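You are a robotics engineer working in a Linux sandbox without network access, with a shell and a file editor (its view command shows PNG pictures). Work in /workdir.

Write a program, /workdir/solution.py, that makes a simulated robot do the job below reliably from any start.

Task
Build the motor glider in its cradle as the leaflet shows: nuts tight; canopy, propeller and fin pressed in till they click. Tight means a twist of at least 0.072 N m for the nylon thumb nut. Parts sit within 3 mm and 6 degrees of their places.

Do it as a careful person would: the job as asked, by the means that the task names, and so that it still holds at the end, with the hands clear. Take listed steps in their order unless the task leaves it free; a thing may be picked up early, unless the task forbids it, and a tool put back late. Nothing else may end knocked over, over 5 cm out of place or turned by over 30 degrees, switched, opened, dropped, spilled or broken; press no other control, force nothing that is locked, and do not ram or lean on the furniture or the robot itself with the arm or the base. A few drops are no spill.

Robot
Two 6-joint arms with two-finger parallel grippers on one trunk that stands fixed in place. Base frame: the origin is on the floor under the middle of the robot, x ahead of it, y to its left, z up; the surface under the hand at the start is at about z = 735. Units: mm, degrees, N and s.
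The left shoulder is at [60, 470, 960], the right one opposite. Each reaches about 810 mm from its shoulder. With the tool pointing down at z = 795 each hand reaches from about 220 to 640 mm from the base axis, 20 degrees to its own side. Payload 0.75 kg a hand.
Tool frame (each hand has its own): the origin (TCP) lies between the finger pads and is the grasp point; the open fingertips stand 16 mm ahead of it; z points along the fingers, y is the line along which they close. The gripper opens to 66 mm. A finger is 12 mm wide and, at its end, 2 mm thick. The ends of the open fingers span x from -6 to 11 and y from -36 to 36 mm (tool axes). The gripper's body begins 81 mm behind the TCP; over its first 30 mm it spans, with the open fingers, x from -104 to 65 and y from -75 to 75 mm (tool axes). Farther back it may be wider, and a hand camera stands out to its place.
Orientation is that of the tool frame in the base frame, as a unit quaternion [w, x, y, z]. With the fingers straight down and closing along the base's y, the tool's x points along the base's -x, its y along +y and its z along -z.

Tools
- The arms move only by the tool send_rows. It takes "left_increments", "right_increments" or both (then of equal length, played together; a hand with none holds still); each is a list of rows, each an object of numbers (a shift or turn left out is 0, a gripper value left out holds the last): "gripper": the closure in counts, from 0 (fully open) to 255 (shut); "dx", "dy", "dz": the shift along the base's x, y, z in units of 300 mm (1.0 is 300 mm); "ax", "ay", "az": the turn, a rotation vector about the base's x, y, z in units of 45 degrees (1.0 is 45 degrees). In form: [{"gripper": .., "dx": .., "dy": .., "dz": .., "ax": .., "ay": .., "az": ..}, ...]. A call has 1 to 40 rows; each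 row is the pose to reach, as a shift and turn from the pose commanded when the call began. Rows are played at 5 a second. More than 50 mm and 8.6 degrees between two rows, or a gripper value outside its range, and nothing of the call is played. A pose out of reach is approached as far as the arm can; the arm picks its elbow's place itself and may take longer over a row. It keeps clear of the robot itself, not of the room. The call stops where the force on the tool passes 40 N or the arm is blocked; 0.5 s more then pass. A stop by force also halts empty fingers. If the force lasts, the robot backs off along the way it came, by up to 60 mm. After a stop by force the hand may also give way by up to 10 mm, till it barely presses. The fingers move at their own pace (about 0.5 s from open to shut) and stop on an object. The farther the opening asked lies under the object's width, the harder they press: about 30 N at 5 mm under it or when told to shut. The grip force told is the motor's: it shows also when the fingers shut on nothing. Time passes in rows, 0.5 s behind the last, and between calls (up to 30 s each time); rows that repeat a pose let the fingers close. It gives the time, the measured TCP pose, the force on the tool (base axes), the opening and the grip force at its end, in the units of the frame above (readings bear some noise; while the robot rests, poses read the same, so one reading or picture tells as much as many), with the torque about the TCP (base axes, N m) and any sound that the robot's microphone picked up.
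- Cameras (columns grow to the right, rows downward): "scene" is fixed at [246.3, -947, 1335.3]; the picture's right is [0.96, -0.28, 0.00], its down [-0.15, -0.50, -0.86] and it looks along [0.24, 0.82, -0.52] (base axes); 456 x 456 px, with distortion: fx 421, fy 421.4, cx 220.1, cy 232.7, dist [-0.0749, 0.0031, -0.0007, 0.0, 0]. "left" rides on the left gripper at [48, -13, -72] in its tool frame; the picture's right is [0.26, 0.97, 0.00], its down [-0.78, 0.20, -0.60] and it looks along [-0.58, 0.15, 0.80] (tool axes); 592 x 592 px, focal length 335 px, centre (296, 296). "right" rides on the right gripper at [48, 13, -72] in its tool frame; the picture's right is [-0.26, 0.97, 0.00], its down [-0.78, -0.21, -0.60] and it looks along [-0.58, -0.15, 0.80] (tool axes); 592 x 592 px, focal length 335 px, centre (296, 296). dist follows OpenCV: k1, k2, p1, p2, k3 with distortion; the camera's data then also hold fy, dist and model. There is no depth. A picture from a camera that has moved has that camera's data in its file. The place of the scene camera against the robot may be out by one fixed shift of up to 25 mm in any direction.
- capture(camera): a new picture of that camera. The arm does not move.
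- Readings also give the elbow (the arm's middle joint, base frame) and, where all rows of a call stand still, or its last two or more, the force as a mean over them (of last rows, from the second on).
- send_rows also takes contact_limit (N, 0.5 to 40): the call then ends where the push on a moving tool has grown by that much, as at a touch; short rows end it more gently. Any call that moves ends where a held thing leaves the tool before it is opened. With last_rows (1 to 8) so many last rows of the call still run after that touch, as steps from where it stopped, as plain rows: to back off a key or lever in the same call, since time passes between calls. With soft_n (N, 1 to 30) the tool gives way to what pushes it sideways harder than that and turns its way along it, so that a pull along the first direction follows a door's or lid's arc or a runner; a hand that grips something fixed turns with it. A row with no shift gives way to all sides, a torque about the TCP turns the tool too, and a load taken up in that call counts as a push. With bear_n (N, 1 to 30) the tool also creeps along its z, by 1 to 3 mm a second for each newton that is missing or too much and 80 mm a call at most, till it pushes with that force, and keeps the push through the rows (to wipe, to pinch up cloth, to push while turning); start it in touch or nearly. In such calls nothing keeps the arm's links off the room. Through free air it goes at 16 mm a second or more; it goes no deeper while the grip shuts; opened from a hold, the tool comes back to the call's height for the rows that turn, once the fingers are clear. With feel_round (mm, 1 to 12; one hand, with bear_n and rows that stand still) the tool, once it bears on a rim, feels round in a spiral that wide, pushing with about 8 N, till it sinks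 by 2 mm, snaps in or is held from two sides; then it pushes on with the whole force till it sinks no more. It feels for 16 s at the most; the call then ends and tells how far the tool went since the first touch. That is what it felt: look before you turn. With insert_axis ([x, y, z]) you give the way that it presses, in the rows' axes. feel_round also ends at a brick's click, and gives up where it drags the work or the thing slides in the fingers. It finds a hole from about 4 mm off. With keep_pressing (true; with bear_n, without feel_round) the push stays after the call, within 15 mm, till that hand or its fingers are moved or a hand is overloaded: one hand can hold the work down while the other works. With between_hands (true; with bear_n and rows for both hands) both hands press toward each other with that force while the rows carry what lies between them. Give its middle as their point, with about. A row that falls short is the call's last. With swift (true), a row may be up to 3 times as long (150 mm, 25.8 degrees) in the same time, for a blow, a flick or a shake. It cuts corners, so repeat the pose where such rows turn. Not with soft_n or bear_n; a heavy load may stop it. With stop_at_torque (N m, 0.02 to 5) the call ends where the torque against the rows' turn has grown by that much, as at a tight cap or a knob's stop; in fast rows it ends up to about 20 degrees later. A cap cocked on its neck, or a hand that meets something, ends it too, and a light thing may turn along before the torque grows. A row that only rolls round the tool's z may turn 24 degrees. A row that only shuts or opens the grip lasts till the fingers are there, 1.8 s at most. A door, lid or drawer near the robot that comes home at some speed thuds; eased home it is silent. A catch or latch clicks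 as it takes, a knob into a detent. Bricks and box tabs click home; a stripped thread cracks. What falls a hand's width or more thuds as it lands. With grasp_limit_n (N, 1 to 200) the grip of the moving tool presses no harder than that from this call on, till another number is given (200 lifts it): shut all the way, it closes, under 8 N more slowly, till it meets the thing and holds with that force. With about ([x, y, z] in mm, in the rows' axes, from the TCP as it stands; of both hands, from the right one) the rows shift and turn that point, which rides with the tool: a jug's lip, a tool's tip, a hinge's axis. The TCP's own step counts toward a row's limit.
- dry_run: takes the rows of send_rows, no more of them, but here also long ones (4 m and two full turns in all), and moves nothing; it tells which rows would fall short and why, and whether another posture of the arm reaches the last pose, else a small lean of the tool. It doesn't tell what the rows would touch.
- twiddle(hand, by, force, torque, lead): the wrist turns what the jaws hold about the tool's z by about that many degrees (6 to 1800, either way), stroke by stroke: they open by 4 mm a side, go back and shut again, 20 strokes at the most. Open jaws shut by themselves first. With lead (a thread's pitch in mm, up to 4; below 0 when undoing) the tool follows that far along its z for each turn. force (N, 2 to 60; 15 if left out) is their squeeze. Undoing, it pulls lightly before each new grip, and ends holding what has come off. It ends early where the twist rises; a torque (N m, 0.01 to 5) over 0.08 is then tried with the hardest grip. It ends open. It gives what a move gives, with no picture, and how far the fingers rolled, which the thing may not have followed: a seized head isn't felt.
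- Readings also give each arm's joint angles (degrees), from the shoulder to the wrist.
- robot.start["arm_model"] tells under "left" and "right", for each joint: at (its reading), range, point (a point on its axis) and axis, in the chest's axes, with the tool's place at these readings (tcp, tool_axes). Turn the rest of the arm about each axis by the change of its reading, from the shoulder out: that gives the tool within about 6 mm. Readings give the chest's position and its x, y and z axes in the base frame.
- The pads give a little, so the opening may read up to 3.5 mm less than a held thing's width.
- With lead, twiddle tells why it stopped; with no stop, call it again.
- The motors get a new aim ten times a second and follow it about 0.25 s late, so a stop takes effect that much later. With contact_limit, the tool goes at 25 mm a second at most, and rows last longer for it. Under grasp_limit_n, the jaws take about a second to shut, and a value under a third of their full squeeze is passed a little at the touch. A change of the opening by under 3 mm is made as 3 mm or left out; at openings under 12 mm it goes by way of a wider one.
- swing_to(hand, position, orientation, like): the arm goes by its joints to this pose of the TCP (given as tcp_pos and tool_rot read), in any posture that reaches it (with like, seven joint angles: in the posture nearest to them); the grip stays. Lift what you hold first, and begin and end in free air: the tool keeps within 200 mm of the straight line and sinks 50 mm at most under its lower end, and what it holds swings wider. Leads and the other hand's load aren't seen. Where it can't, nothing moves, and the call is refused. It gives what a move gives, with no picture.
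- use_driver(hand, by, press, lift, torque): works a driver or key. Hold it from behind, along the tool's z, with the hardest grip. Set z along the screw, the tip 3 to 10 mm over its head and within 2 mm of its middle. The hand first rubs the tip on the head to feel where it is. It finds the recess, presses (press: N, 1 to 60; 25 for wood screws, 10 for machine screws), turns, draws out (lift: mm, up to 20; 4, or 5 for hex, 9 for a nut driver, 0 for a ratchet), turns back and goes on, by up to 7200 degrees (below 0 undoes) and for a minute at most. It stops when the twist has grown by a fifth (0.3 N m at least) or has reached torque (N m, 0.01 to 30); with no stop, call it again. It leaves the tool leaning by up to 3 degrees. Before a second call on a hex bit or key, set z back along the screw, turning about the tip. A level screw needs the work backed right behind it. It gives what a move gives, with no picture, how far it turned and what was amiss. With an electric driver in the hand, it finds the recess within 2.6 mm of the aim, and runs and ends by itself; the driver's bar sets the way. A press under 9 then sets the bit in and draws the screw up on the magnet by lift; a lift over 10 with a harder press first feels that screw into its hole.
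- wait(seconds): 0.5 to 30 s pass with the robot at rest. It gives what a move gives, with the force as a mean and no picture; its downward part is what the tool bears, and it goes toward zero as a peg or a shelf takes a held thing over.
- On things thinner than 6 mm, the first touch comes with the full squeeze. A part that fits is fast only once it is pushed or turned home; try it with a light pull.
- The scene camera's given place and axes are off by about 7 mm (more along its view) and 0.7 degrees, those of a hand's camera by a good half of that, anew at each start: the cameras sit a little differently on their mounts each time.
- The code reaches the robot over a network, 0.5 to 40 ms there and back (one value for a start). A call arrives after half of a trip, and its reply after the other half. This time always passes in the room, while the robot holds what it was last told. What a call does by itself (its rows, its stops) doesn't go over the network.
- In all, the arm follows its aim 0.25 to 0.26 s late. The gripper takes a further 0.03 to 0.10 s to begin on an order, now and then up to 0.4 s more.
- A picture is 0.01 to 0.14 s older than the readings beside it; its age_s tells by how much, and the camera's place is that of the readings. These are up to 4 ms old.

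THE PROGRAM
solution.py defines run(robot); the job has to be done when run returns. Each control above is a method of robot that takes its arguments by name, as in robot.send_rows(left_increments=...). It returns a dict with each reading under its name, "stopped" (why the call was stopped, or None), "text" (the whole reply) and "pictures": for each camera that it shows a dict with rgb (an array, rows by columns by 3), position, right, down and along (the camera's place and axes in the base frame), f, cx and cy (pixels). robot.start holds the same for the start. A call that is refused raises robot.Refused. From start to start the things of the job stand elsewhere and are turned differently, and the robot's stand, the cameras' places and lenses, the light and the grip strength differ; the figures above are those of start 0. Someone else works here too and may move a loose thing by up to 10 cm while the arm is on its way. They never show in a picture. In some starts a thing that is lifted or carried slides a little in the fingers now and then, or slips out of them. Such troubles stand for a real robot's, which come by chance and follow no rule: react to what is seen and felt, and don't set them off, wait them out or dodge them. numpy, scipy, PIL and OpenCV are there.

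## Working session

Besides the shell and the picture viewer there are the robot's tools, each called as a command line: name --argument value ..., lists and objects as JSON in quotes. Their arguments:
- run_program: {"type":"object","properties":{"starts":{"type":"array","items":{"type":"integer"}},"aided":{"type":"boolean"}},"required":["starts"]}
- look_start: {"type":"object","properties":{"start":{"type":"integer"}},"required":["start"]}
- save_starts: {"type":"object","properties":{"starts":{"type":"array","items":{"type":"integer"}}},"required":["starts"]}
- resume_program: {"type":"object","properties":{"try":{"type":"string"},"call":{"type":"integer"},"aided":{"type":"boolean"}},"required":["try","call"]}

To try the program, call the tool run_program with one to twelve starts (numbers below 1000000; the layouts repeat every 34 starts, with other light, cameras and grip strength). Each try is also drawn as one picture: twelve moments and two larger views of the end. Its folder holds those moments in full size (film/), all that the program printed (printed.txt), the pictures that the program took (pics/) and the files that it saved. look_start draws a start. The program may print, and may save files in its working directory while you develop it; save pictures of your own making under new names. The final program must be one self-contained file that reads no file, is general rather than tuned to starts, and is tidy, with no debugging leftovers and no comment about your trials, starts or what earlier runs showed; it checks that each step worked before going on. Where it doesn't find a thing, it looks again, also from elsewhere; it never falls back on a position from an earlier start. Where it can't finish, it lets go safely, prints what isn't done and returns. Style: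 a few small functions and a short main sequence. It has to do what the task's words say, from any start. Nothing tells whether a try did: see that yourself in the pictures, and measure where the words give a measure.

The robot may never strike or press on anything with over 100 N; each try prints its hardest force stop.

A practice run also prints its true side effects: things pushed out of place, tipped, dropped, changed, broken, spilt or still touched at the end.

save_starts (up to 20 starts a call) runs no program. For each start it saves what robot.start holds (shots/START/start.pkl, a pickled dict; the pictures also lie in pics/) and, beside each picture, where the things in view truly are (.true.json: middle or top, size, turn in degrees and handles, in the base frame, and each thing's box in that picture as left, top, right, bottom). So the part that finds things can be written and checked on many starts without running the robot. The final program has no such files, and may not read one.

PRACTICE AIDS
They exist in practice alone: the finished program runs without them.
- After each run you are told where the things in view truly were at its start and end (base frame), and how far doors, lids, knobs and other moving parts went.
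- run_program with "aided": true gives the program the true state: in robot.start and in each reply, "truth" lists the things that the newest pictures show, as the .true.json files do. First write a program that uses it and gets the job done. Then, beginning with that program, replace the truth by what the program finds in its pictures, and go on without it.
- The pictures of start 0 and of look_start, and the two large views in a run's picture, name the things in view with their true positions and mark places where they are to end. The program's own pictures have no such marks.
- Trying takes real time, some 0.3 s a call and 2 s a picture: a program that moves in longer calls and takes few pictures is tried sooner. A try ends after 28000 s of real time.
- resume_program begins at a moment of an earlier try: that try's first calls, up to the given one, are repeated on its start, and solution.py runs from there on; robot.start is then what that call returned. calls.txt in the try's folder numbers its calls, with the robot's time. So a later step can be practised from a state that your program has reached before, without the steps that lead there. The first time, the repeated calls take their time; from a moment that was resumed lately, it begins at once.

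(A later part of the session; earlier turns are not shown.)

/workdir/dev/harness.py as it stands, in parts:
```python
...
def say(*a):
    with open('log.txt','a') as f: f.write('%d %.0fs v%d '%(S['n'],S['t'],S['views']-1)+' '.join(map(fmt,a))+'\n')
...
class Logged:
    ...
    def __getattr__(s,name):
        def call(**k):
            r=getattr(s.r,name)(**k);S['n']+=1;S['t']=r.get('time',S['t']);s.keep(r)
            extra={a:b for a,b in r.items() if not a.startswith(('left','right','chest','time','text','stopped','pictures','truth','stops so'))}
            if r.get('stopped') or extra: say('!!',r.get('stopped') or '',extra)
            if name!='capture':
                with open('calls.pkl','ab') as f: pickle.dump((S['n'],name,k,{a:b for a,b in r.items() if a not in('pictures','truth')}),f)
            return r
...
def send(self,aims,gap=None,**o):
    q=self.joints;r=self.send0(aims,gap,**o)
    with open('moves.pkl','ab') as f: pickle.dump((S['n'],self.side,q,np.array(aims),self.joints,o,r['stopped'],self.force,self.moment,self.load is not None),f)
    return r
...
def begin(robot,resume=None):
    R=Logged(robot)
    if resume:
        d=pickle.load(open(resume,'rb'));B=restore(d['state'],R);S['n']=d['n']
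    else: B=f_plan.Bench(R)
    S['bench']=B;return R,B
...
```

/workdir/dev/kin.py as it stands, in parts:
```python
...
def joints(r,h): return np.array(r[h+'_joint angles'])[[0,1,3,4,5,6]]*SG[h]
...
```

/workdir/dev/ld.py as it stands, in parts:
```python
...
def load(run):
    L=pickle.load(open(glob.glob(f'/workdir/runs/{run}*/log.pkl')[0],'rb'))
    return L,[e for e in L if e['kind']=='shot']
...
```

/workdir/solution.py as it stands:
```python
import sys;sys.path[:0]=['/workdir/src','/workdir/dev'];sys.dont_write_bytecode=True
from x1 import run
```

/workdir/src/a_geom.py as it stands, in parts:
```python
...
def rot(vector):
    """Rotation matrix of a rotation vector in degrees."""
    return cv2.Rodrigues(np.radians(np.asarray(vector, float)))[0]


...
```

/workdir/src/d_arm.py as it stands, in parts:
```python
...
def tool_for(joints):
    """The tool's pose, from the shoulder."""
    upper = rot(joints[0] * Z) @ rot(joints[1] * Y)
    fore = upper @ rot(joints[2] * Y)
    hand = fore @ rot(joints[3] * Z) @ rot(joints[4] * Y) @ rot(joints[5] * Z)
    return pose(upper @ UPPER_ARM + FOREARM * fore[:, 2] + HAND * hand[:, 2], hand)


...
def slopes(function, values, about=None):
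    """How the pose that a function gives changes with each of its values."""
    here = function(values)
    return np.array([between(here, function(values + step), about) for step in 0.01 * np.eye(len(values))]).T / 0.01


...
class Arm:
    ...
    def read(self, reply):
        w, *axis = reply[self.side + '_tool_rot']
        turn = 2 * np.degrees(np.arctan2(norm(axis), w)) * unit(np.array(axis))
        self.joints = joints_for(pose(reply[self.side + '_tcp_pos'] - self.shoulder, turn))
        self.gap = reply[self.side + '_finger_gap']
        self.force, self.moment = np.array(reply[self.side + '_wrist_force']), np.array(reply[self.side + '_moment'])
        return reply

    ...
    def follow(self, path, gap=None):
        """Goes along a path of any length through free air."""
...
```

```bash
cd /workdir/dev; cat > mv.py <<'E'
from harness import *
from d_arm import *
import glob
def loadall(f):
    f=open(f,'rb');L=[]
    while True:
        try: L.append(pickle.load(f))
        except EOFError: return L
def rundir(r): return glob.glob(f'/workdir/runs/{r}*')[0]
if __name__=='__main__':
  M=loadall(rundir(sys.argv[1])+'/moves.pkl');a,b=map(int,sys.argv[2:4])
  for n,side,q0,aims,q1,o,st,F,T,ld in M:
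    if a<=n<=b:
        J=slopes(tool_for,q1);tau=(J[:3].T@F*np.degrees(1)/1000+J[3:].T@T)
        print(n,len(aims),'want',aims[-1]-q0,'miss',q1-aims[-1],'tau',tau[:3].round(1),'q2 %.0f'%q1[2])
E
python3 mv.py 009 25 46;python3 mv.py 009 70 96
```

```text
25 5 want [-0.   -2.68 -0.51  0.19  3.18 -0.35] miss [ 0.12  0.94 -0.08  0.07  0.52  0.42] tau [0.6 0.1 0.4] q2 84
26 14 want [-10.51   9.37 -36.32   1.84  23.27 -35.16] miss [-0.2   0.96 -2.68  1.51  1.   -0.66] tau [ 0.1 -0.1 -0.1] q2 45
28 6 want [ 0.11  0.43  6.37 -1.11 -6.06  0.79] miss [-0.   -0.66  1.07  0.14 -0.1  -0.29] tau [-0.4  0.9  0.7] q2 52
29 3 want [ 0.    0.66 -1.07 -0.14  0.1   0.29] miss [-0.   -0.31  0.99 -0.02 -0.81  0.09] tau [-0.2  0.2  0.7] q2 52
30 3 want [ 0.    0.31 -0.99  0.02  0.81 -0.09] miss [ 0.01  0.44 -0.97 -0.12  0.4   0.07] tau [ 0.3 -0.1 -0.3] q2 50
31 3 want [-0.01 -0.44  0.97  0.12 -0.4  -0.07] miss [ 0.01  0.54  0.04  0.01 -0.26  0.09] tau [ 0.2 -0.  -0.8] q2 51
32 3 want [-0.01 -0.54 -0.04 -0.01  0.26 -0.09] miss [-0.03  0.34  0.23  0.15 -0.02  0.01] tau [ 0.4 -0.4 -0.9] q2 51
33 3 want [ 0.03 -0.34 -0.23 -0.15  0.02 -0.01] miss [-0.03  0.01 -0.11  0.02  0.32  0.02] tau [0.2 0.8 0.3] q2 51
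35 3 want [ 0.1   0.4   1.14  0.13 -1.6   0.06] miss [ 0.04 -0.56  0.61 -0.04 -0.48  0.02] tau [ 0.   0.1 -0.2] q2 52
36 3 want [-0.04  0.56 -0.61  0.04  0.48 -0.02] miss [ 0.04 -0.63  0.    0.09  0.29  0.04] tau [0.  1.  1.3] q2 52
37 3 want [-0.04  0.63 -0.   -0.09 -0.29 -0.04] miss [ 0.03 -0.17  0.12 -0.14 -0.15  0.11] tau [0.1 0.3 0.7] q2 52
38 3 want [ 0.    0.    0.    0.07  0.1  -0.06] miss [ 0.01  0.02 -0.04 -0.07 -0.08  0.07] tau [0.1 0.4 0.7] q2 52
39 3 want [ 0.    0.    0.    0.05  0.12 -0.06] miss [ 0.    0.01  0.01 -0.05 -0.14  0.06] tau [-0.  -0.1 -0. ] q2 52
40 3 want [ 0.    0.    0.    0.05  0.12 -0.06] miss [ 0.03  0.07 -0.02 -0.06 -0.17  0.01] tau [-0.4 -0.4 -0.7] q2 52
41 3 want [ 0.    0.    0.   -0.02  0.16  0.04] miss [-0.04  0.05 -0.06  0.06  0.42 -0.1 ] tau [-0.3  0.5  0.7] q2 52
42 3 want [ 0.    0.    0.    0.03 -0.38  0.04] miss [-0.   -0.13  0.22  0.31  0.15 -0.04] tau [-0.1  0.2  0.7] q2 52
44 3 want [ 0.    0.    0.    0.07 -0.19 -0.11] miss [ 0.1  -0.2   0.1  -0.   -0.31  0.01] tau [-0.1  0.6  0.8] q2 51
45 3 want [-0.02  0.12  0.12 -0.2   0.09  0.12] miss [-0.03  0.14 -0.08  0.11  0.07 -0.15] tau [ 0.3 -0.   0.2] q2 51
46 4 want [ 0.03  0.07  0.37 -0.12 -0.57  0.18] miss [-0.01  0.02 -0.23  0.1   0.23 -0.14] tau [0.1 0.6 1.1] q2 52
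71 6 want [ 0.51 -1.18  9.72 -1.75 -8.5   1.22] miss [ 0.25 -0.42  2.1   0.48 -0.92 -0.14] tau [-0.   1.   0.5] q2 44
72 3 want [-0.25  0.42 -2.1  -0.48  0.92  0.14] miss [ 0.19 -0.52  0.08 -0.25  0.1  -0.02] tau [-0.3  0.7  0.8] q2 42
73 3 want [-0.19  0.52 -0.08  0.25 -0.1   0.02] miss [ 0.13 -0.55  0.17 -0.15 -0.2   0.01] tau [-0.3  0.   0.3] q2 42
74 3 want [-0.13  0.55 -0.17  0.15  0.2  -0.01] miss [ 0.04 -0.32  0.18 -0.14 -0.32  0.02] tau [ 0.  -0.   0.3] q2 42
75 3 want [-0.04  0.32 -0.18  0.14  0.32 -0.02] miss [ 0.03  0.46 -0.29  0.05  0.51  0.02] tau [0.3 0.8 0.9] q2 41
76 3 want [-0.03 -0.46  0.29 -0.05 -0.51 -0.02] miss [ 0.05  0.39 -0.21 -0.08  0.39  0.07] tau [-0.3  1.   1.3] q2 41
77 3 want [-0.05 -0.39  0.21  0.08 -0.39 -0.07] miss [-0.12  0.33 -0.1   0.1  -0.47  0.18] tau [ 0.1 -0.2 -0.8] q2 42
78 3 want [ 0.12 -0.33  0.1  -0.1   0.47 -0.18] miss [-0.1   0.49 -0.28  0.15  0.22 -0.02] tau [ 0.7 -0.8 -1.1] q2 41
80 3 want [-1.01  4.59 -8.19  3.5   6.24 -2.  ] miss [-0.06 -1.75  1.42  0.07 -0.7   0.23] tau [-0.1  0.7  1.2] q2 34
81 4 want [ 0.06  1.75 -1.42 -0.07  0.7  -0.23] miss [-0.07  0.09 -0.12  0.23  0.14 -0.06] tau [-0.   0.7  0.6] q2 33
82 3 want [ 0.    0.    0.   -0.03 -0.07 -0.04] miss [0.   0.   0.   0.03 0.07 0.04] tau [ 0.2 -0.3 -0.1] q2 33
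83 3 want [ 0.    0.    0.   -0.03 -0.07 -0.04] miss [0.   0.   0.01 0.03 0.06 0.04] tau [0.1 0.1 0.3] q2 33
84 3 want [ 0.    0.    0.   -0.03 -0.07 -0.04] miss [ 0.01  0.07  0.08 -0.09 -0.42 -0.08] tau [0.  0.3 0.5] q2 33
85 3 want [0.   0.   0.   0.06 0.29 0.11] miss [-0.02 -0.17  0.32  0.07  0.01 -0.15] tau [-0.   0.1  0.4] q2 33
86 3 want [ 0.    0.    0.   -0.01 -0.24  0.13] miss [ 0.05  0.07 -0.17 -0.11  0.35 -0.07] tau [0.  0.8 1.1] q2 33
87 3 want [ 0.    0.    0.   -0.03 -0.21  0.13] miss [ 0.02  0.38 -0.91  0.01  0.05 -0.04] tau [-0.   0.   0.2] q2 32
89 3 want [ 1.27 -5.49 11.03 -3.54 -8.19  2.49] miss [ 0.17  0.15  1.43  0.1  -0.9   0.11] tau [-0.1  0.1 -0.6] q2 44
90 4 want [-0.17 -0.15 -1.43 -0.1   0.9  -0.11] miss [ 0.08  0.1  -0.03 -0.24  0.29  0.33] tau [ 0.   0.1 -0.2] q2 43
91 3 want [ 0.    0.    0.    0.02 -0.31 -0.18] miss [ 0.01  0.12 -0.32  0.    0.74  0.22] tau [-0.1  0.6  0.4] q2 42
92 3 want [ 0.    0.    0.   -0.02 -0.45 -0.24] miss [ 0.01 -0.07 -0.22  0.08 -0.55 -0.12] tau [-0.  -0.1 -0.5] q2 42
93 3 want [-0.1  -0.15  0.57  0.17  0.27 -0.01] miss [-0.04  0.07  0.18  0.25 -0.17 -0.18] tau [-0.  -0.  -0.8] q2 43
94 3 want [ 0.    0.    0.   -0.15 -0.09  0.15] miss [ 0.03  0.01 -0.04 -0.1   0.14  0.  ] tau [ 0.3  0.1 -0.3] q2 43
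95 3 want [ 0.    0.    0.    0.03 -0.1   0.04] miss [-0.    0.04 -0.12 -0.03  0.17 -0.05] tau [-0.3  0.4 -0.1] q2 43
96 4 want [ 0.02  0.06  0.3  -0.02 -0.45  0.11] miss [-0.06 -0.32 -0.68  0.02  0.62 -0.2 ] tau [-0.5 -0.   0.1] q2 42
```

```bash
cd /workdir/dev; sed -i "s/'truth','stops so'))}/'truth','stops so','taken'))}/" harness.py; cat > x2.py <<'E'
from harness import *
from h_job import *
def run(robot):
    R,B=begin(robot);a=B.arms[0]
    a.follow([np.array([-35,50,45,5,70,-35.])])
    def step(tag,d,rows=2):
        q=a.joints;a.send([q+np.array(d,float)]*rows);J=slopes(tool_for,a.joints);say(tag,'d',a.joints-q,'q',a.joints[:5],'tau',(J[:3].T@a.force*np.degrees(1)/1000+J[3:].T@a.moment)[[0,1,2,4]].round(1))
    E=np.eye(6)
    for i in range(4): step('zero',0*E[0])
    for j,s,n in ((4,.1,7),(1,.25,8),(2,.25,8),(0,.15,6)):
        for sg in (1,-1):
            for i in range(n): step('j%d %+.2f'%(j,sg*s),sg*s*E[j])
    for i in range(4):
        q=a.joints;a.send([q+.5*E[1],q+.5*E[1],q]);say('bump',a.joints-q)
E
sed -i 's/from x1/from x2/' ../solution.py
```

```text
(no output)
```

run_program --starts '[0]'

```text
start 0: the program ran to its end; ended at 65 s after 67 calls; force stops 0; side effects: none; picture: runs/010_start0/film.png
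truly, at the start (base frame, mm): slim battery middle [461.0, 189.0, 757.0], turned 68.0 degrees; glider receiver middle [589.0, 348.0, 757.0], turned 80.0 degrees; tail servo middle [394.0, -507.0, 760.0], turned 123.0 degrees; tail servo middle [346.0, -396.0, 760.0], turned 98.0 degrees; glider wing middle [340.0, -70.0, 769.0], turned 0.0 degrees; glider tailplane middle [475.0, -354.0, 759.0], turned -90.0 degrees; glider canopy middle [532.0, -7.0, 759.0], turned -123.0 degrees; nylon thumb nut middle [519.0, -125.0, 753.0], turned 34.0 degrees; nylon thumb nut middle [557.0, -115.0, 753.0], turned -164.0 degrees; glider fin middle [555.0, -458.0, 789.0], turned -90.0 degrees; glider propeller middle [457.0, 311.0, 768.0], turned -180.0 degrees; glider fuselage middle [470.0, -74.0, 815.0], turned -90.0 degrees; blue project board middle [455.0, -70.0, 771.0], turned -90.0 degrees
truly, at the end (base frame, mm): slim battery middle [461.0, 189.0, 757.0], turned 68.0 degrees; glider receiver middle [589.0, 348.0, 757.0], turned 80.0 degrees; tail servo middle [394.0, -507.0, 760.0], turned 123.0 degrees; tail servo middle [346.0, -396.0, 760.0], turned 98.0 degrees; glider wing middle [340.0, -70.0, 769.0], turned 0.0 degrees; glider tailplane middle [475.0, -354.0, 759.0], turned -90.0 degrees; glider canopy middle [532.0, -7.0, 759.0], turned -123.0 degrees; nylon thumb nut middle [519.0, -125.0, 753.0], turned 34.0 degrees; nylon thumb nut middle [557.0, -115.0, 753.0], turned -164.0 degrees; glider fin middle [555.0, -458.0, 789.0], turned -90.0 degrees; glider propeller middle [457.0, 311.0, 768.0], turned -180.0 degrees; glider fuselage middle [470.0, -74.0, 815.0], turned -90.0 degrees; blue project board middle [455.0, -70.0, 771.0], turned -90.0 degrees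; glider leaflet middle [937.0, -112.0, 868.0], turned -87.0 degrees
```

```bash
cd /workdir/runs/010_start0; cut -d' ' -f4- log.txt
```

```text
zero d [-0.03 0.02 -0.05 -0.01 0.02 0.09] q [-34.46 49.58 46.48 4.18 69.44] tau [ 0.1 -0. 0.2 0.3]
zero d [-0. 0.04 -0.09 -0. 0.04 0. ] q [-34.47 49.63 46.4 4.18 69.48] tau [ 0.1 -0.4 0. 0.2]
zero d [-0.01 0.01 -0.05 0. 0.03 -0.01] q [-34.47 49.64 46.35 4.18 69.51] tau [-0.1 0.7 0.7 0.4]
zero d [ 0.02 0.05 -0.03 -0. -0.02 0.02] q [-34.45 49.69 46.32 4.17 69.49] tau [-0.3 0.9 0.9 0.5]
j4 +0.10 d [-0.01 0.02 -0.03 0. 0.02 -0.01] q [-34.46 49.71 46.29 4.18 69.51] tau [0.1 0.1 0.5 0.5]
j4 +0.10 d [-0.03 -0.15 0.28 0.05 -0.39 -0.06] q [-34.5 49.56 46.57 4.23 69.12] tau [ 0.1 -0.9 -0.9 -0.4]
j4 +0.10 d [-0.01 -0.02 0.09 0. -0.07 -0.01] q [-34.5 49.54 46.66 4.23 69.05] tau [-0.1 -0.2 -0.5 -0.4]
j4 +0.10 d [ 0.01 0.2 -0.14 -0.04 0.19 0.02] q [-34.49 49.75 46.52 4.19 69.24] tau [-0. -0.3 -0.6 -0.5]
j4 +0.10 d [-0.13 -0.1 0.22 0.35 0.25 -0.09] q [-34.62 49.65 46.74 4.54 69.49] tau [-0. 0.1 0. -0. ]
j4 +0.10 d [-0.01 -0.03 0.05 0. -0.02 -0.01] q [-34.62 49.62 46.79 4.54 69.47] tau [-0.2 -0.2 -0.2 -0.1]
j4 +0.10 d [-0.05 0.07 -0.16 0.11 0.58 -0.16] q [-34.67 49.69 46.63 4.65 70.05] tau [-0.1 0.4 0.8 0.6]
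j4 -0.10 d [-0.03 -0.09 0.17 0.06 -0.17 0.06] q [-34.7 49.6 46.8 4.71 69.87] tau [-0. 0.1 0.4 0.3]
j4 -0.10 d [-0.01 0.01 -0.05 0. 0.03 -0.01] q [-34.71 49.62 46.75 4.72 69.91] tau [-0.5 -0.1 0. 0.1]
j4 -0.10 d [-0.01 -0.03 -0.26 -0.04 0.13 0.02] q [-34.71 49.58 46.49 4.68 70.04] tau [-0.1 0.2 1. 0.9]
j4 -0.10 d [ 0.05 0.13 -0.24 -0.32 -0.26 -0. ] q [-34.67 49.71 46.25 4.36 69.78] tau [-0.1 0.9 0.7 0.3]
j4 -0.10 d [-0.01 0.02 -0.04 0. 0.02 -0.01] q [-34.68 49.73 46.22 4.36 69.8 ] tau [-0.2 0.2 0.6 0.5]
j4 -0.10 d [-0.02 -0.1 0.21 0.08 -0.2 -0.05] q [-34.7 49.63 46.42 4.44 69.6 ] tau [-0.2 0.3 0.6 0.4]
j4 -0.10 d [-0. 0.08 -0.11 0.1 -0.32 0.08] q [-34.7 49.71 46.31 4.53 69.28] tau [ 0.5 -0.7 -0.8 -0.5]
j1 +0.25 d [ 0.03 0. 0.08 -0.12 -0.31 -0.08] q [-34.68 49.72 46.39 4.42 68.97] tau [-0. -0.7 -0.7 -0.3]
j1 +0.25 d [-0.01 -0.09 0.21 0.01 -0.12 -0.02] q [-34.68 49.63 46.6 4.42 68.86] tau [-0.2 -0.6 -0.2 0.1]
j1 +0.25 d [-0.09 0.45 -0.09 0.16 0.86 -0.11] q [-34.78 50.07 46.52 4.59 69.72] tau [0.6 0.4 1. 0.8]
j1 +0.25 d [-0. 0.19 -0.28 -0.06 -0.23 0.01] q [-34.78 50.27 46.24 4.53 69.49] tau [ 0. -0. 0. 0.1]
j1 +0.25 d [ 0.03 -0.08 0.48 -0.05 -0.73 -0. ] q [-34.75 50.18 46.72 4.48 68.76] tau [-0.5 -0.6 -0.6 -0.3]
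j1 +0.25 d [-0.05 0.41 0.19 -0.17 0.27 -0.02] q [-34.8 50.59 46.91 4.31 69.02] tau [ 0.3 -0. 0.3 0.3]
j1 +0.25 d [ 0. 0.36 -0.08 0.19 0.28 -0.05] q [-34.8 50.95 46.83 4.5 69.3 ] tau [-0.4 0.4 1. 0.8]
j1 +0.25 d [ 0.02 0. 0.15 -0.08 -0.64 0.01] q [-34.78 50.95 46.98 4.42 68.67] tau [ 0. -0.5 -0.4 -0.2]
j1 -0.25 d [-0.02 -0.03 0.07 0.06 0.3 -0.03] q [-34.8 50.92 47.04 4.47 68.96] tau [-0.2 0. 0.7 0.7]
j1 -0.25 d [ 0.02 0.2 -0.5 0.02 0.03 0.14] q [-34.78 51.12 46.54 4.49 68.99] tau [-0.3 -0.7 -0.6 -0.2]
j1 -0.25 d [-0.02 -0.14 0.25 0.05 0.21 0.08] q [-34.81 50.98 46.79 4.54 69.2 ] tau [-0.4 0.2 0.4 0.3]
j1 -0.25 d [ 0.01 0.03 -0.3 -0.08 -0.22 -0.08] q [-34.79 51.02 46.49 4.46 68.98] tau [-0.6 -0.1 -0.5 -0.5]
j1 -0.25 d [-0.04 -0.02 -0.05 0.09 0.56 -0.04] q [-34.83 51. 46.44 4.55 69.55] tau [0.1 0.5 0.7 0.5]
j1 -0.25 d [-0.02 -0.12 -0.19 -0.03 0.15 0.01] q [-34.85 50.88 46.25 4.52 69.7 ] tau [0.2 0.4 0.5 0.3]
j1 -0.25 d [ 0.02 0.01 0.18 -0.08 -0.69 0. ] q [-34.83 50.89 46.43 4.44 69.01] tau [ 0.1 -0.4 -1.2 -1.1]
j1 -0.25 d [ 0.02 0.07 -0.12 -0.05 0.3 0.04] q [-34.81 50.96 46.31 4.39 69.31] tau [-0.1 0.4 -0. -0.3]
j2 +0.25 d [ 0.01 -0.09 0.13 -0.03 -0.19 0. ] q [-34.81 50.87 46.44 4.36 69.12] tau [ 0.1 0.1 -1. -1.1]
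j2 +0.25 d [-0. -0.15 0.4 0.05 0.49 -0. ] q [-34.81 50.72 46.84 4.41 69.61] tau [0.2 0.7 0.4 0.1]
j2 +0.25 d [-0.01 0.04 -0.11 0.04 -0.18 -0.03] q [-34.82 50.76 46.73 4.45 69.43] tau [-0.2 -0. -1. -1. ]
j2 +0.25 d [ 0.02 -0.14 1.03 -0.06 -0.79 0.09] q [-34.8 50.62 47.76 4.39 68.64] tau [-0. -1.2 -1.8 -1.2]
j2 +0.25 d [-0.03 -0.03 0.05 0.15 0.79 -0.04] q [-34.83 50.58 47.81 4.54 69.43] tau [-0.4 0. -0. -0.1]
j2 +0.25 d [-0. -0.06 0.37 -0.01 -0.48 -0.03] q [-34.84 50.52 48.17 4.52 68.95] tau [ 0.2 -0.8 -1.5 -1.1]
j2 +0.25 d [-0.02 -0.1 0.61 -0.03 -0.23 -0.05] q [-34.86 50.42 48.78 4.5 68.72] tau [-0.2 0.1 -0.4 -0.5]
j2 +0.25 d [ 0.03 -0. -0.06 -0.28 0.44 0.01] q [-34.83 50.42 48.71 4.22 69.16] tau [-0.2 0. -0.2 -0.2]
j2 -0.25 d [ 0. -0.05 0.06 -0. -0.01 0. ] q [-34.82 50.37 48.77 4.22 69.15] tau [-0.2 1. 0.8 0.3]
j2 -0.25 d [-0.04 0.08 -0.66 0.03 0.33 -0.02] q [-34.86 50.45 48.12 4.25 69.47] tau [-0.2 0.9 0.5 0.1]
j2 -0.25 d [ 0.02 -0.07 -0.47 0.03 0.29 -0.07] q [-34.84 50.38 47.65 4.29 69.76] tau [-0. 1.2 0.9 0.3]
j2 -0.25 d [ 0.02 -0. -0.05 0.28 -0.19 0.17] q [-34.82 50.38 47.6 4.57 69.57] tau [-0.1 1.1 0.9 0.4]
j2 -0.25 d [-0. 0.04 -0.08 -0.02 -0.52 -0.02] q [-34.83 50.41 47.52 4.55 69.05] tau [-0.4 0.3 0. -0.2]
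j2 -0.25 d [ 0.01 -0.16 -0.03 -0.01 0.2 0.02] q [-34.82 50.25 47.49 4.54 69.25] tau [-0.4 0.7 0.8 0.5]
j2 -0.25 d [-0.01 0.08 -0.38 0.01 -0.12 -0. ] q [-34.83 50.33 47.1 4.55 69.12] tau [-0.1 0.1 -0.3 -0.4]
j2 -0.25 d [-0.03 0.01 -0.63 0.07 0.53 -0.11] q [-34.85 50.34 46.48 4.63 69.66] tau [0.7 0.4 0.5 0.3]
j0 +0.15 d [ 0.04 -0.11 0.18 -0.16 -0.46 0.06] q [-34.82 50.23 46.66 4.46 69.2 ] tau [-0.2 0. -0.3 -0.3]
j0 +0.15 d [-0.01 -0.02 -0.01 0. 0.03 -0.01] q [-34.83 50.21 46.65 4.47 69.22] tau [ 0. 0.1 0. -0.1]
j0 +0.15 d [ 0.1 0.1 -0.2 -0.03 0.1 0.11] q [-34.74 50.31 46.44 4.44 69.32] tau [-0.1 0.4 0.5 0.4]
j0 +0.15 d [ 0.05 -0.03 0.06 0.23 -0.15 -0.01] q [-34.68 50.28 46.5 4.66 69.17] tau [-0.2 0. -0.2 -0.2]
j0 +0.15 d [ 0.15 -0.07 0.09 -0.01 -0.03 -0.08] q [-34.53 50.21 46.59 4.66 69.15] tau [0.1 0.9 0.7 0.2]
j0 +0.15 d [ 0.23 -0.05 0.09 -0.13 -0.11 0.03] q [-34.3 50.15 46.68 4.53 69.04] tau [-0.2 0.9 0.5 0.1]
j0 -0.15 d [ 0.01 0.02 -0.06 -0. 0.04 0.01] q [-34.29 50.18 46.62 4.52 69.08] tau [-0.1 0.1 0.3 0.2]
j0 -0.15 d [ 0. -0.01 -0.02 -0. 0.03 0. ] q [-34.29 50.17 46.6 4.52 69.11] tau [-0.3 -0.5 -0.7 -0.4]
j0 -0.15 d [-0.02 -0.08 0.14 0.08 -0.16 -0.04] q [-34.31 50.09 46.74 4.6 68.95] tau [-0.1 0.1 -0. -0.1]
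j0 -0.15 d [ 0.01 0.08 -0.22 -0.34 0.19 0.1 ] q [-34.3 50.18 46.52 4.26 69.14] tau [0.2 0.4 0.3 0.1]
j0 -0.15 d [-0.15 -0. -0.08 0.05 0.24 -0.03] q [-34.45 50.17 46.45 4.31 69.39] tau [0.1 0.6 0.7 0.4]
j0 -0.15 d [-0.16 0.13 -0.24 -0.05 0.21 -0.03] q [-34.62 50.3 46.21 4.26 69.6 ] tau [0.1 0.2 0.2 0.2]
bump [-0.07 -0.07 0.16 0.06 -0.33 -0.1 ]
bump [ 0.02 -0.06 0.69 -0.08 -0.13 0.13]
bump [-0.03 0. -0.67 0.17 0.24 -0.04]
bump [ 0.01 -0.08 0.62 0.03 -0.39 0.08]
```

```bash
cd /workdir/dev; cat > t6.py <<'E'
from mv import *
C=loadall(rundir('010')+'/calls.pkl')
for n,name,k,r in C[3:46]:
    row=k['left_increments'][-1];print(n,np.array([row[a] for a in('dx','dy','dz','ax','ay','az')])*(300,300,300,45,45,45),np.array(r['left_joint angles'])[[1,3,4,5,6]],r['left_tcp_pos'],r['left_wrist_force'],r['left_moment'])
print(C[10][3]['text'])
E
python3 t6.py
```

```text
4 [-0.  0.  0.  0.  0.  0.] [49.7 46.3 -4.1 69.5 34.4] [575.2, 132.8, 884.6] [-1.6, 0.8, -0.8] [0.01, 0.03, 0.03]
5 [ 0.  0. -0.  0.  0.  0.] [49.7 46.3 -4.1 69.5 34.4] [575.4, 132.9, 884.3] [-2.0, 0.7, -1.1] [0.01, 0.03, -0.01]
6 [-0.27  0.2  -0.09  0.06  0.08  0.01] [49.7 46.3 -4.1 69.5 34.4] [575.4, 132.8, 884.3] [-1.8, 1.4, 0.1] [0.02, 0.03, 0.0]
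7 [-0.27  0.2  -0.09  0.06  0.08  0.01] [49.7 46.3 -4.2 69.3 34.4] [575.6, 132.4, 884.5] [1.9, -1.0, 1.3] [0.05, 0.01, 0.0]
8 [-0.27  0.2  -0.09  0.06  0.08  0.01] [49.7 46.4 -4.2 69.3 34.4] [575.5, 132.4, 884.2] [1.8, -1.3, 0.1] [0.02, 0.03, 0.0]
9 [-0.27  0.2  -0.09  0.06  0.08  0.01] [49.7 46.7 -4.2 69.1 34.4] [575.2, 132.6, 882.7] [2.2, -1.5, 0.2] [0.0, 0.07, 0.0]
10 [-0.27  0.2  -0.09  0.06  0.08  0.01] [49.7 46.7 -4.6 69.6 34.6] [573.8, 133.3, 882.3] [0.1, -0.1, -0.2] [-0.01, 0.02, -0.03]
11 [-0.27  0.2  -0.08  0.06  0.08  0.01] [49.7 46.7 -4.6 69.6 34.6] [573.7, 133.3, 882.3] [0.3, -0.5, 0.3] [-0.01, 0.02, -0.02]
12 [-0.27  0.2  -0.08  0.06  0.08  0.01] [49.7 46.7 -4.6 70.  34.6] [572.5, 134.0, 882.1] [-3.0, 1.7, -0.2] [-0.01, -0.03, 0.01]
13 [ 0.27 -0.2   0.08 -0.06 -0.08 -0.01] [49.7 46.6 -4.6 70.  34.6] [572.5, 133.9, 882.2] [-1.6, 1.0, 0.1] [0.0, -0.04, 0.0]
14 [ 0.27 -0.2   0.08 -0.06 -0.08 -0.01] [49.7 46.6 -4.6 70.  34.6] [572.5, 133.8, 882.3] [-0.7, -0.4, 0.2] [0.01, 0.0, -0.03]
15 [ 0.27 -0.2   0.08 -0.06 -0.08 -0.01] [49.7 46.3 -4.6 70.2 34.6] [572.9, 133.3, 884.1] [-4.2, 2.6, 0.3] [0.0, -0.01, -0.06]
16 [ 0.27 -0.2   0.08 -0.06 -0.08 -0.01] [49.7 46.3 -4.4 69.7 34.6] [573.9, 131.9, 884.3] [-1.3, 0.7, -1.2] [0.02, -0.01, -0.03]
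17 [ 0.27 -0.2   0.09 -0.06 -0.08 -0.01] [49.7 46.3 -4.4 69.7 34.6] [573.9, 131.8, 884.3] [-2.2, 1.1, -0.1] [-0.02, 0.0, -0.05]
18 [ 0.27 -0.2   0.09 -0.06 -0.08 -0.01] [49.7 46.3 -4.4 69.7 34.6] [573.9, 131.8, 884.3] [-2.1, 1.1, -0.2] [0.03, -0.05, -0.02]
19 [ 0.27 -0.2   0.09 -0.06 -0.08 -0.01] [49.7 46.3 -4.5 69.3 34.6] [575.2, 131.2, 884.4] [2.7, -0.7, 0.8] [0.01, 0.03, -0.04]
20 [-0.28  0.19 -2.69  0.14  0.21  0.  ] [49.7 46.4 -4.5 69.  34.7] [575.7, 130.7, 884.1] [1.3, -0.9, 1.0] [0.02, 0.01, -0.01]
21 [-0.28  0.19 -2.69  0.14  0.21 -0.  ] [49.7 46.4 -4.4 69.  34.7] [575.4, 130.8, 883.9] [-0.9, 0.4, 1.0] [0.0, -0.04, -0.06]
22 [-0.28  0.19 -2.69  0.14  0.21 -0.  ] [50.1 46.4 -4.5 69.8 34.7] [572.6, 132.3, 878.9] [-3.1, 3.3, -0.1] [-0.04, -0.02, -0.03]
23 [-0.3   0.21 -2.68  0.14  0.21  0.  ] [50.2 46.3 -4.5 69.4 34.7] [573.8, 131.2, 878.7] [-0.1, 0.2, 0.1] [-0.02, 0.04, -0.06]
24 [-0.3   0.21 -2.68  0.14  0.21  0.  ] [50.2 46.6 -4.5 68.9 34.8] [574.4, 130.9, 877.3] [1.0, -1.5, 0.8] [0.0, 0.04, -0.02]
25 [-0.3   0.21 -2.69  0.14  0.21 -0.  ] [50.7 46.7 -4.3 69.2 34.8] [571.9, 131.3, 871.5] [-1.3, 1.4, 0.3] [0.01, -0.04, -0.01]
26 [-0.32  0.22 -2.68  0.14  0.21 -0.  ] [50.9 46.9 -4.4 69.3 34.8] [571.3, 132.5, 868.0] [-4.1, 1.9, 0.0] [-0.06, 0.01, 0.04]
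27 [-0.33  0.23 -2.67  0.14  0.21  0.  ] [51.  46.9 -4.4 68.7 34.8] [572.5, 131.5, 867.6] [0.8, -0.6, 0.7] [0.02, 0.05, 0.05]
28 [ 0.33 -0.23  2.68 -0.14 -0.21  0.  ] [51.  46.9 -4.4 69.1 34.7] [571.5, 132.2, 867.3] [-3.4, 1.8, 0.5] [0.01, -0.01, 0.02]
29 [ 0.33 -0.23  2.67 -0.14 -0.21  0.  ] [51.  46.7 -4.5 68.9 34.7] [573.0, 131.5, 868.1] [0.4, -0.9, 1.0] [0.01, -0.02, -0.02]
30 [ 0.32 -0.23  2.68 -0.14 -0.21 -0.  ] [51.  46.7 -4.4 69.3 34.7] [571.7, 132.3, 867.9] [-1.9, 0.4, -0.1] [0.0, -0.02, 0.01]
31 [ 0.33 -0.23  2.68 -0.14 -0.21 -0.  ] [51.  46.5 -4.4 69.  34.7] [573.2, 131.1, 869.5] [1.6, -2.2, -0.2] [0.03, 0.01, -0.03]
32 [ 0.32 -0.22  2.68 -0.14 -0.21  0.  ] [51.  46.4 -4.5 69.7 34.7] [571.8, 132.0, 869.6] [-1.9, 1.5, -0.5] [-0.03, -0.02, -0.01]
33 [ 0.32 -0.22  2.68 -0.14 -0.21  0.  ] [51.  46.  -4.4 69.9 34.7] [572.0, 131.5, 871.9] [-1.0, 1.0, -0.4] [0.02, -0.01, -0.02]
34 [ 0.31 -0.22  2.68 -0.14 -0.21 -0.  ] [51.  46.3 -4.4 69.1 34.7] [573.2, 130.5, 871.2] [4.7, -2.9, -0.2] [0.01, -0.03, -0.05]
35 [ 0.31 -0.22  2.68 -0.14 -0.21  0.  ] [51.  46.3 -4.4 69.3 34.7] [572.7, 130.9, 870.9] [1.3, -1.1, -0.9] [0.03, 0.02, -0.01]
36 [-0.83  0.58 -1.5   0.14  0.21 -0.  ] [50.9 46.3 -4.4 69.2 34.7] [572.9, 130.7, 871.3] [5.2, -3.1, -0.9] [0.01, 0.05, -0.03]
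37 [-0.83  0.58 -1.5   0.14  0.21 -0.  ] [50.8 46.7 -4.4 69.7 34.7] [570.5, 132.6, 870.1] [0.2, 0.3, -1.1] [-0.01, 0.01, -0.02]
38 [-0.84  0.58 -1.49  0.14  0.21  0.  ] [50.8 46.8 -4.4 69.4 34.7] [571.3, 132.0, 870.5] [4.4, -3.3, -0.7] [0.04, 0.04, -0.01]
39 [-0.84  0.58 -1.49  0.14  0.21  0.  ] [50.7 47.6 -4.4 68.8 34.7] [570.2, 132.7, 866.5] [5.2, -3.4, 1.1] [0.03, 0.03, -0.04]
40 [-0.85  0.59 -1.49  0.14  0.21 -0.  ] [50.6 47.8 -4.5 69.4 34.7] [568.0, 134.5, 866.0] [-0.2, -0.7, -0.1] [-0.03, 0.01, -0.02]
41 [-0.86  0.6  -1.48  0.14  0.21  0.  ] [50.6 48.1 -4.5 69.  34.7] [568.1, 134.3, 864.8] [5.1, -3.0, 0.4] [0.02, 0.05, -0.03]
42 [-0.86  0.6  -1.48  0.14  0.21 -0.  ] [50.4 48.8 -4.4 68.7 34.7] [566.6, 134.9, 862.5] [1.8, -1.5, -0.5] [0.02, -0.04, -0.03]
43 [-0.87  0.61 -1.47  0.14  0.21  0.  ] [50.4 48.7 -4.2 69.2 34.7] [565.3, 135.2, 862.5] [0.8, -0.9, -0.1] [0.04, 0.05, 0.03]
44 [ 0.87 -0.6   1.47 -0.14 -0.21  0.  ] [50.4 48.7 -4.2 69.3 34.7] [565.2, 135.3, 862.7] [-1.2, 0.4, -1.5] [0.01, -0.04, 0.0]
45 [ 0.87 -0.6   1.47 -0.14 -0.21 -0.  ] [50.4 48.2 -4.2 69.4 34.7] [566.3, 134.2, 865.5] [-0.3, -0.2, -1.4] [0.02, 0.01, 0.01]
46 [ 0.86 -0.6   1.48 -0.14 -0.21  0.  ] [50.4 47.6 -4.2 69.8 34.7] [567.4, 133.9, 868.8] [-1.2, 0.7, -1.8] [0.0, -0.01, 0.01]
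time: 12.2
left_tcp_pos: [573.7, 133.3, 882.3]
left_tool_rot: [0.123, 0.01, 0.992, -0.038]
left_wrist_force: [0.3, -0.5, 0.3]
left_moment: [-0.01, 0.02, -0.02]
left_finger_gap: 66.0
left_grip_force: 0.1
left_joint angles: [34.7, 49.7, 0.0, 46.7, -4.6, 69.6, 34.6]
left_elbow: [280.1, 318.1, 1109.0]
right_tcp_pos: [263.0, -120.8, 1086.0]
right_tool_rot: [-0.004, -0.003, 1.0, -0.008]
right_wrist_force: [-1.1, 0.9, 0.0]
right_moment: [0.02, 0.03, 0.0]
right_finger_gap: 66.0
right_grip_force: 0.1
right_joint angles: [59.9, 9.9, 0.0, 72.3, 0.0, 98.8, 59.6]
right_elbow: [115.0, -373.9, 1245.0]
left joints allow a turn about the tool's z of: [210.0, -140.0]
chest position: [-0.0, 0.0, 960.0]
chest axes: [[1.0, 0.0, 0.0], [0.0, 1.0, 0.0], [0.0, 0.0, 1.0]]
```

```bash
cd /workdir/dev; cat > x2.py <<'E'
from harness import *
from h_job import *
def run(robot):
    R,B=begin(robot);a=B.arms[0]
    a.follow([np.array([-35,50,45,5,70,-35.])])
    K=('dx','dy','dz','ax','ay','az')
    def step(tag,*ds):
        r=a.read(R.send_rows(left_increments=[dict(zip(K,(np.array(d)/(300,300,300,45,45,45)).tolist())) for d in ds]));say(tag,np.array(r['left_joint angles'])[[0,1,3,4,5,6]],r['left_tcp_pos'],r['left_wrist_force'])
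    T=tool_for(a.joints);rad=rot(-35*Z)@X;tan=rot(-35*Z)@Y;O=np.zeros(3)
    for tag,d,n in (('roll',np.r_[O,.1*T[:3,2]],12),('rad',np.r_[-.2*rad,O],14),('pitch',np.r_[O,.1*tan],12)):
        for i in range(n): step(tag,d,d)
    for i in range(6): step('bumpz',np.r_[-3*Z,O],np.zeros(6))
    for i in range(6): step('bumptiny',np.r_[-.7*Z,O],np.zeros(6))
    for i in range(6): step('bumppitch',np.r_[O,.5*tan],np.zeros(6))
    for i in range(8): d=np.r_[-2*Z,O];step('down',d,d)
E
```

```text
(no output)
```

run_program --starts '[0]'

```text
start 0: the program ran to its end; ended at 62 s after 65 calls; force stops 0; side effects: none; picture: runs/011_start0/film.png
truly, at the start (base frame, mm): slim battery middle [461.0, 189.0, 757.0], turned 68.0 degrees; glider receiver middle [589.0, 348.0, 757.0], turned 80.0 degrees; tail servo middle [394.0, -507.0, 760.0], turned 123.0 degrees; tail servo middle [346.0, -396.0, 760.0], turned 98.0 degrees; glider wing middle [340.0, -70.0, 769.0], turned 0.0 degrees; glider tailplane middle [475.0, -354.0, 759.0], turned -90.0 degrees; glider canopy middle [532.0, -7.0, 759.0], turned -123.0 degrees; nylon thumb nut middle [519.0, -125.0, 753.0], turned 34.0 degrees; nylon thumb nut middle [557.0, -115.0, 753.0], turned -164.0 degrees; glider fin middle [555.0, -458.0, 789.0], turned -90.0 degrees; glider propeller middle [457.0, 311.0, 768.0], turned -180.0 degrees; glider fuselage middle [470.0, -74.0, 815.0], turned -90.0 degrees; blue project board middle [455.0, -70.0, 771.0], turned -90.0 degrees
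truly, at the end (base frame, mm): slim battery middle [461.0, 189.0, 757.0], turned 68.0 degrees; glider receiver middle [589.0, 348.0, 757.0], turned 80.0 degrees; tail servo middle [394.0, -507.0, 760.0], turned 123.0 degrees; tail servo middle [346.0, -396.0, 760.0], turned 98.0 degrees; glider wing middle [340.0, -70.0, 769.0], turned 0.0 degrees; glider tailplane middle [475.0, -354.0, 759.0], turned -90.0 degrees; glider canopy middle [532.0, -7.0, 759.0], turned -123.0 degrees; nylon thumb nut middle [519.0, -125.0, 753.0], turned 34.0 degrees; nylon thumb nut middle [557.0, -115.0, 753.0], turned -164.0 degrees; glider fin middle [555.0, -458.0, 789.0], turned -90.0 degrees; glider propeller middle [457.0, 311.0, 768.0], turned -180.0 degrees; glider fuselage middle [470.0, -74.0, 815.0], turned -90.0 degrees; blue project board middle [455.0, -70.0, 771.0], turned -90.0 degrees; glider leaflet middle [937.0, -112.0, 868.0], turned -87.0 degrees
```

```bash
cd /workdir/runs/011_start0; cut -d' ' -f4- log.txt
```

```text
roll [34.5 49.7 46.3 -4.3 69.4 34.7] [575.3, 132.3, 884.6] [0.7, -0.4, 0.4]
roll [34.5 49.7 46.3 -4.3 69.4 34.7] [575.6, 132.3, 884.4] [0.6, -0.3, 0.9]
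roll [34.5 49.7 46.3 -4.1 69.4 34.2] [575.3, 131.9, 884.4] [-0.1, 0.4, -0.1]
roll [34.5 49.7 46.3 -4.1 69.5 34.1] [575.1, 131.9, 884.3] [-0.5, 0.0, 0.1]
roll [34.5 49.7 46.3 -4.1 69.3 34.1] [575.3, 131.5, 884.5] [1.6, -2.2, 0.4]
roll [34.6 49.7 46.3 -4.1 69.2 34.1] [575.4, 131.4, 884.5] [1.6, -0.6, 0.4]
roll [34.6 49.7 46.3 -4.1 69.2 34.1] [575.3, 131.4, 884.4] [1.5, -0.8, 0.5]
roll [34.6 49.7 46.3 -4.1 69.2 34.1] [575.2, 131.4, 884.3] [0.5, -1.4, 0.4]
roll [34.6 49.7 46.4 -4.1 69.2 34.1] [575.1, 131.3, 884.2] [1.5, 0.3, 0.6]
roll [34.6 49.7 46.4 -4.3 69.3 33.6] [575.0, 131.8, 884.1] [1.9, 0.0, 0.5]
roll [34.6 49.7 46.4 -4.3 69.3 33.6] [575.0, 131.7, 884.1] [1.6, -0.8, 0.4]
roll [34.6 49.7 46.4 -4.3 69.3 33.6] [575.0, 131.7, 884.0] [0.7, -0.4, 0.2]
rad [34.6 49.7 46.4 -4.3 69.3 33.6] [574.9, 131.6, 884.0] [1.4, -0.5, 0.2]
rad [34.6 49.7 46.4 -4.3 69.3 33.6] [575.0, 131.6, 884.1] [1.1, -1.2, 0.5]
rad [34.6 49.7 46.4 -4.3 69.3 33.6] [575.0, 131.5, 884.1] [-0.9, -0.1, 0.4]
rad [34.6 49.7 46.8 -4.3 69. 33.6] [574.5, 131.8, 882.0] [2.7, -2.2, -0.4]
rad [34.6 49.7 46.8 -4.3 69. 33.6] [574.4, 131.8, 881.9] [2.9, -2.4, -0.1]
rad [34.6 49.7 47.4 -4.3 68.7 33.6] [573.3, 132.3, 878.8] [3.9, -2.2, 0.2]
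rad [34.6 49.7 47.4 -4.3 68.7 33.6] [573.2, 132.3, 878.8] [3.8, -2.0, 0.6]
rad [34.7 49.6 47.4 -4.3 68.7 33.6] [573.2, 132.2, 878.8] [3.4, -2.4, 0.0]
rad [34.7 49.6 47.4 -4.3 68.7 33.6] [573.1, 132.2, 878.8] [3.6, -1.5, 0.3]
rad [34.7 49.6 47.5 -4.3 68.7 33.6] [573.0, 132.2, 878.8] [3.1, -1.3, 0.4]
rad [34.7 49.6 47.5 -4.3 68.7 33.6] [572.9, 132.2, 878.9] [1.8, -2.0, -0.1]
rad [34.7 49.6 47.8 -4.3 68.4 33.6] [572.8, 132.4, 877.4] [3.8, -2.3, -0.8]
rad [34.7 49.6 47.8 -4.3 68.4 33.6] [572.7, 132.4, 877.4] [4.8, -1.6, 0.2]
rad [34.7 49.6 47.9 -4.3 68.4 33.6] [572.6, 132.4, 877.4] [3.1, -2.5, 0.1]
pitch [34.7 49.5 47.9 -4.3 68.4 33.6] [572.5, 132.4, 877.5] [3.6, -2.2, 0.1]
pitch [34.7 49.5 47.9 -4.3 68.4 33.6] [572.5, 132.3, 877.5] [3.4, -2.1, -0.2]
pitch [34.7 49.5 47.9 -4.3 68.4 33.6] [572.4, 132.3, 877.5] [2.5, -2.2, -0.6]
pitch [34.7 49.5 48. -4.3 68.4 33.6] [572.0, 132.2, 877.4] [2.0, -1.7, -0.8]
pitch [34.7 49.5 48. -4.3 68.4 33.6] [571.9, 132.1, 877.5] [3.2, -1.8, -0.3]
pitch [34.7 49.5 47.1 -4.2 69.7 33.3] [570.9, 132.7, 881.9] [-2.0, 1.4, -1.1]
pitch [34.7 49.5 47. -4.2 69.7 33.3] [571.0, 132.6, 882.1] [-2.5, 1.4, -1.4]
pitch [34.7 49.5 47. -4.2 69.6 33.3] [571.3, 132.3, 882.3] [0.8, -0.7, -0.8]
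pitch [34.7 49.5 47. -4.2 69.6 33.3] [571.3, 132.2, 882.3] [0.2, -0.2, -0.5]
pitch [34.7 49.5 46.7 -4.2 70.3 33.3] [570.9, 132.7, 883.7] [-3.1, 1.2, -1.2]
pitch [34.7 49.5 46.6 -4.2 70.3 33.3] [571.0, 132.6, 883.9] [-3.5, 2.5, -0.3]
pitch [34.7 49.5 46.6 -4.2 70.3 33.3] [571.1, 132.5, 884.0] [-2.9, 2.4, -0.5]
bumpz [34.8 49.5 46.6 -4.2 70.2 33.3] [571.3, 132.3, 884.0] [-2.4, 3.1, -0.3]
bumpz [34.8 49.5 46.6 -4.2 70.1 33.3] [571.4, 132.1, 884.0] [-1.5, 0.4, 0.0]
bumpz [34.8 49.5 46.6 -4.2 70.1 33.3] [571.4, 132.0, 884.0] [-1.0, 1.1, 0.4]
bumpz [34.8 49.5 46.6 -4.2 70.2 33.3] [571.2, 132.2, 883.9] [-2.4, 1.4, -1.0]
bumpz [34.8 49.5 46.6 -4.2 70. 33.3] [571.6, 131.8, 884.0] [-0.7, -0.4, 0.1]
bumpz [34.8 49.5 46.5 -4.2 70.3 33.3] [571.0, 132.2, 883.8] [-1.9, 0.6, -0.3]
bumptiny [34.8 49.5 46.5 -4.2 70.3 33.3] [571.0, 132.2, 883.9] [-2.5, 1.7, -0.3]
bumptiny [34.8 49.5 46.5 -4.2 70.2 33.3] [571.2, 132.1, 884.0] [0.1, 0.6, 0.0]
bumptiny [34.8 49.5 46.5 -4.2 70.2 33.3] [571.2, 132.0, 884.0] [-0.8, -0.2, 0.6]
bumptiny [34.8 49.6 46.4 -4.2 70.5 33.3] [571.0, 132.1, 884.5] [-3.8, 3.5, -0.8]
bumptiny [34.8 49.6 46.3 -4.2 70.2 33.3] [571.8, 131.7, 885.0] [1.0, -0.4, 0.4]
bumptiny [34.8 49.6 46.3 -4.2 70.3 33.3] [571.5, 131.8, 884.9] [-2.8, 1.2, -0.3]
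bumppitch [34.8 50.1 45. -4.3 71.6 33.3] [571.9, 132.0, 886.3] [-1.5, 0.7, 0.6]
bumppitch [34.8 50.1 45. -4.3 71.5 33.2] [571.9, 132.0, 886.2] [-0.3, 0.7, 1.0]
bumppitch [34.8 50.1 45. -4.3 71.5 33.2] [571.9, 131.9, 886.2] [-1.2, 1.0, 0.0]
bumppitch [34.8 50.1 45. -4.3 71.5 33.2] [571.8, 131.9, 886.1] [-1.0, 0.6, 0.5]
bumppitch [34.8 50.1 45. -4.3 71.5 33.2] [571.8, 131.8, 886.0] [-1.8, 1.7, 0.6]
bumppitch [34.8 50.1 45. -4.3 71.4 33.2] [572.3, 131.3, 886.3] [0.5, -1.2, 1.2]
down [34.8 50.1 45.1 -4.3 71.1 33.2] [573.0, 130.9, 886.3] [0.0, -0.8, 1.0]
down [34.8 50.1 45.8 -4.3 70.3 33.2] [572.6, 130.9, 882.2] [2.0, -1.4, 0.4]
down [34.8 50.1 45.9 -4.3 70. 33.2] [573.1, 130.9, 881.8] [1.4, -0.4, 1.7]
down [34.8 50.1 46.4 -4.3 69.6 33.2] [572.4, 130.9, 879.1] [-0.6, 0.5, 0.8]
down [34.8 50.1 46.4 -4.3 69.4 33.2] [573.1, 130.5, 879.3] [1.4, -1.1, 0.2]
down [34.8 50.1 46.8 -4.3 69.1 33.2] [572.5, 130.8, 877.1] [1.5, -0.7, 0.4]
down [34.8 50.1 47.3 -4.3 68.6 33.2] [572.1, 131.0, 874.6] [0.9, -1.3, 0.5]
down [34.8 50.1 47.8 -4.3 68.2 33.3] [571.7, 131.4, 871.7] [2.2, -1.8, 0.3]
```

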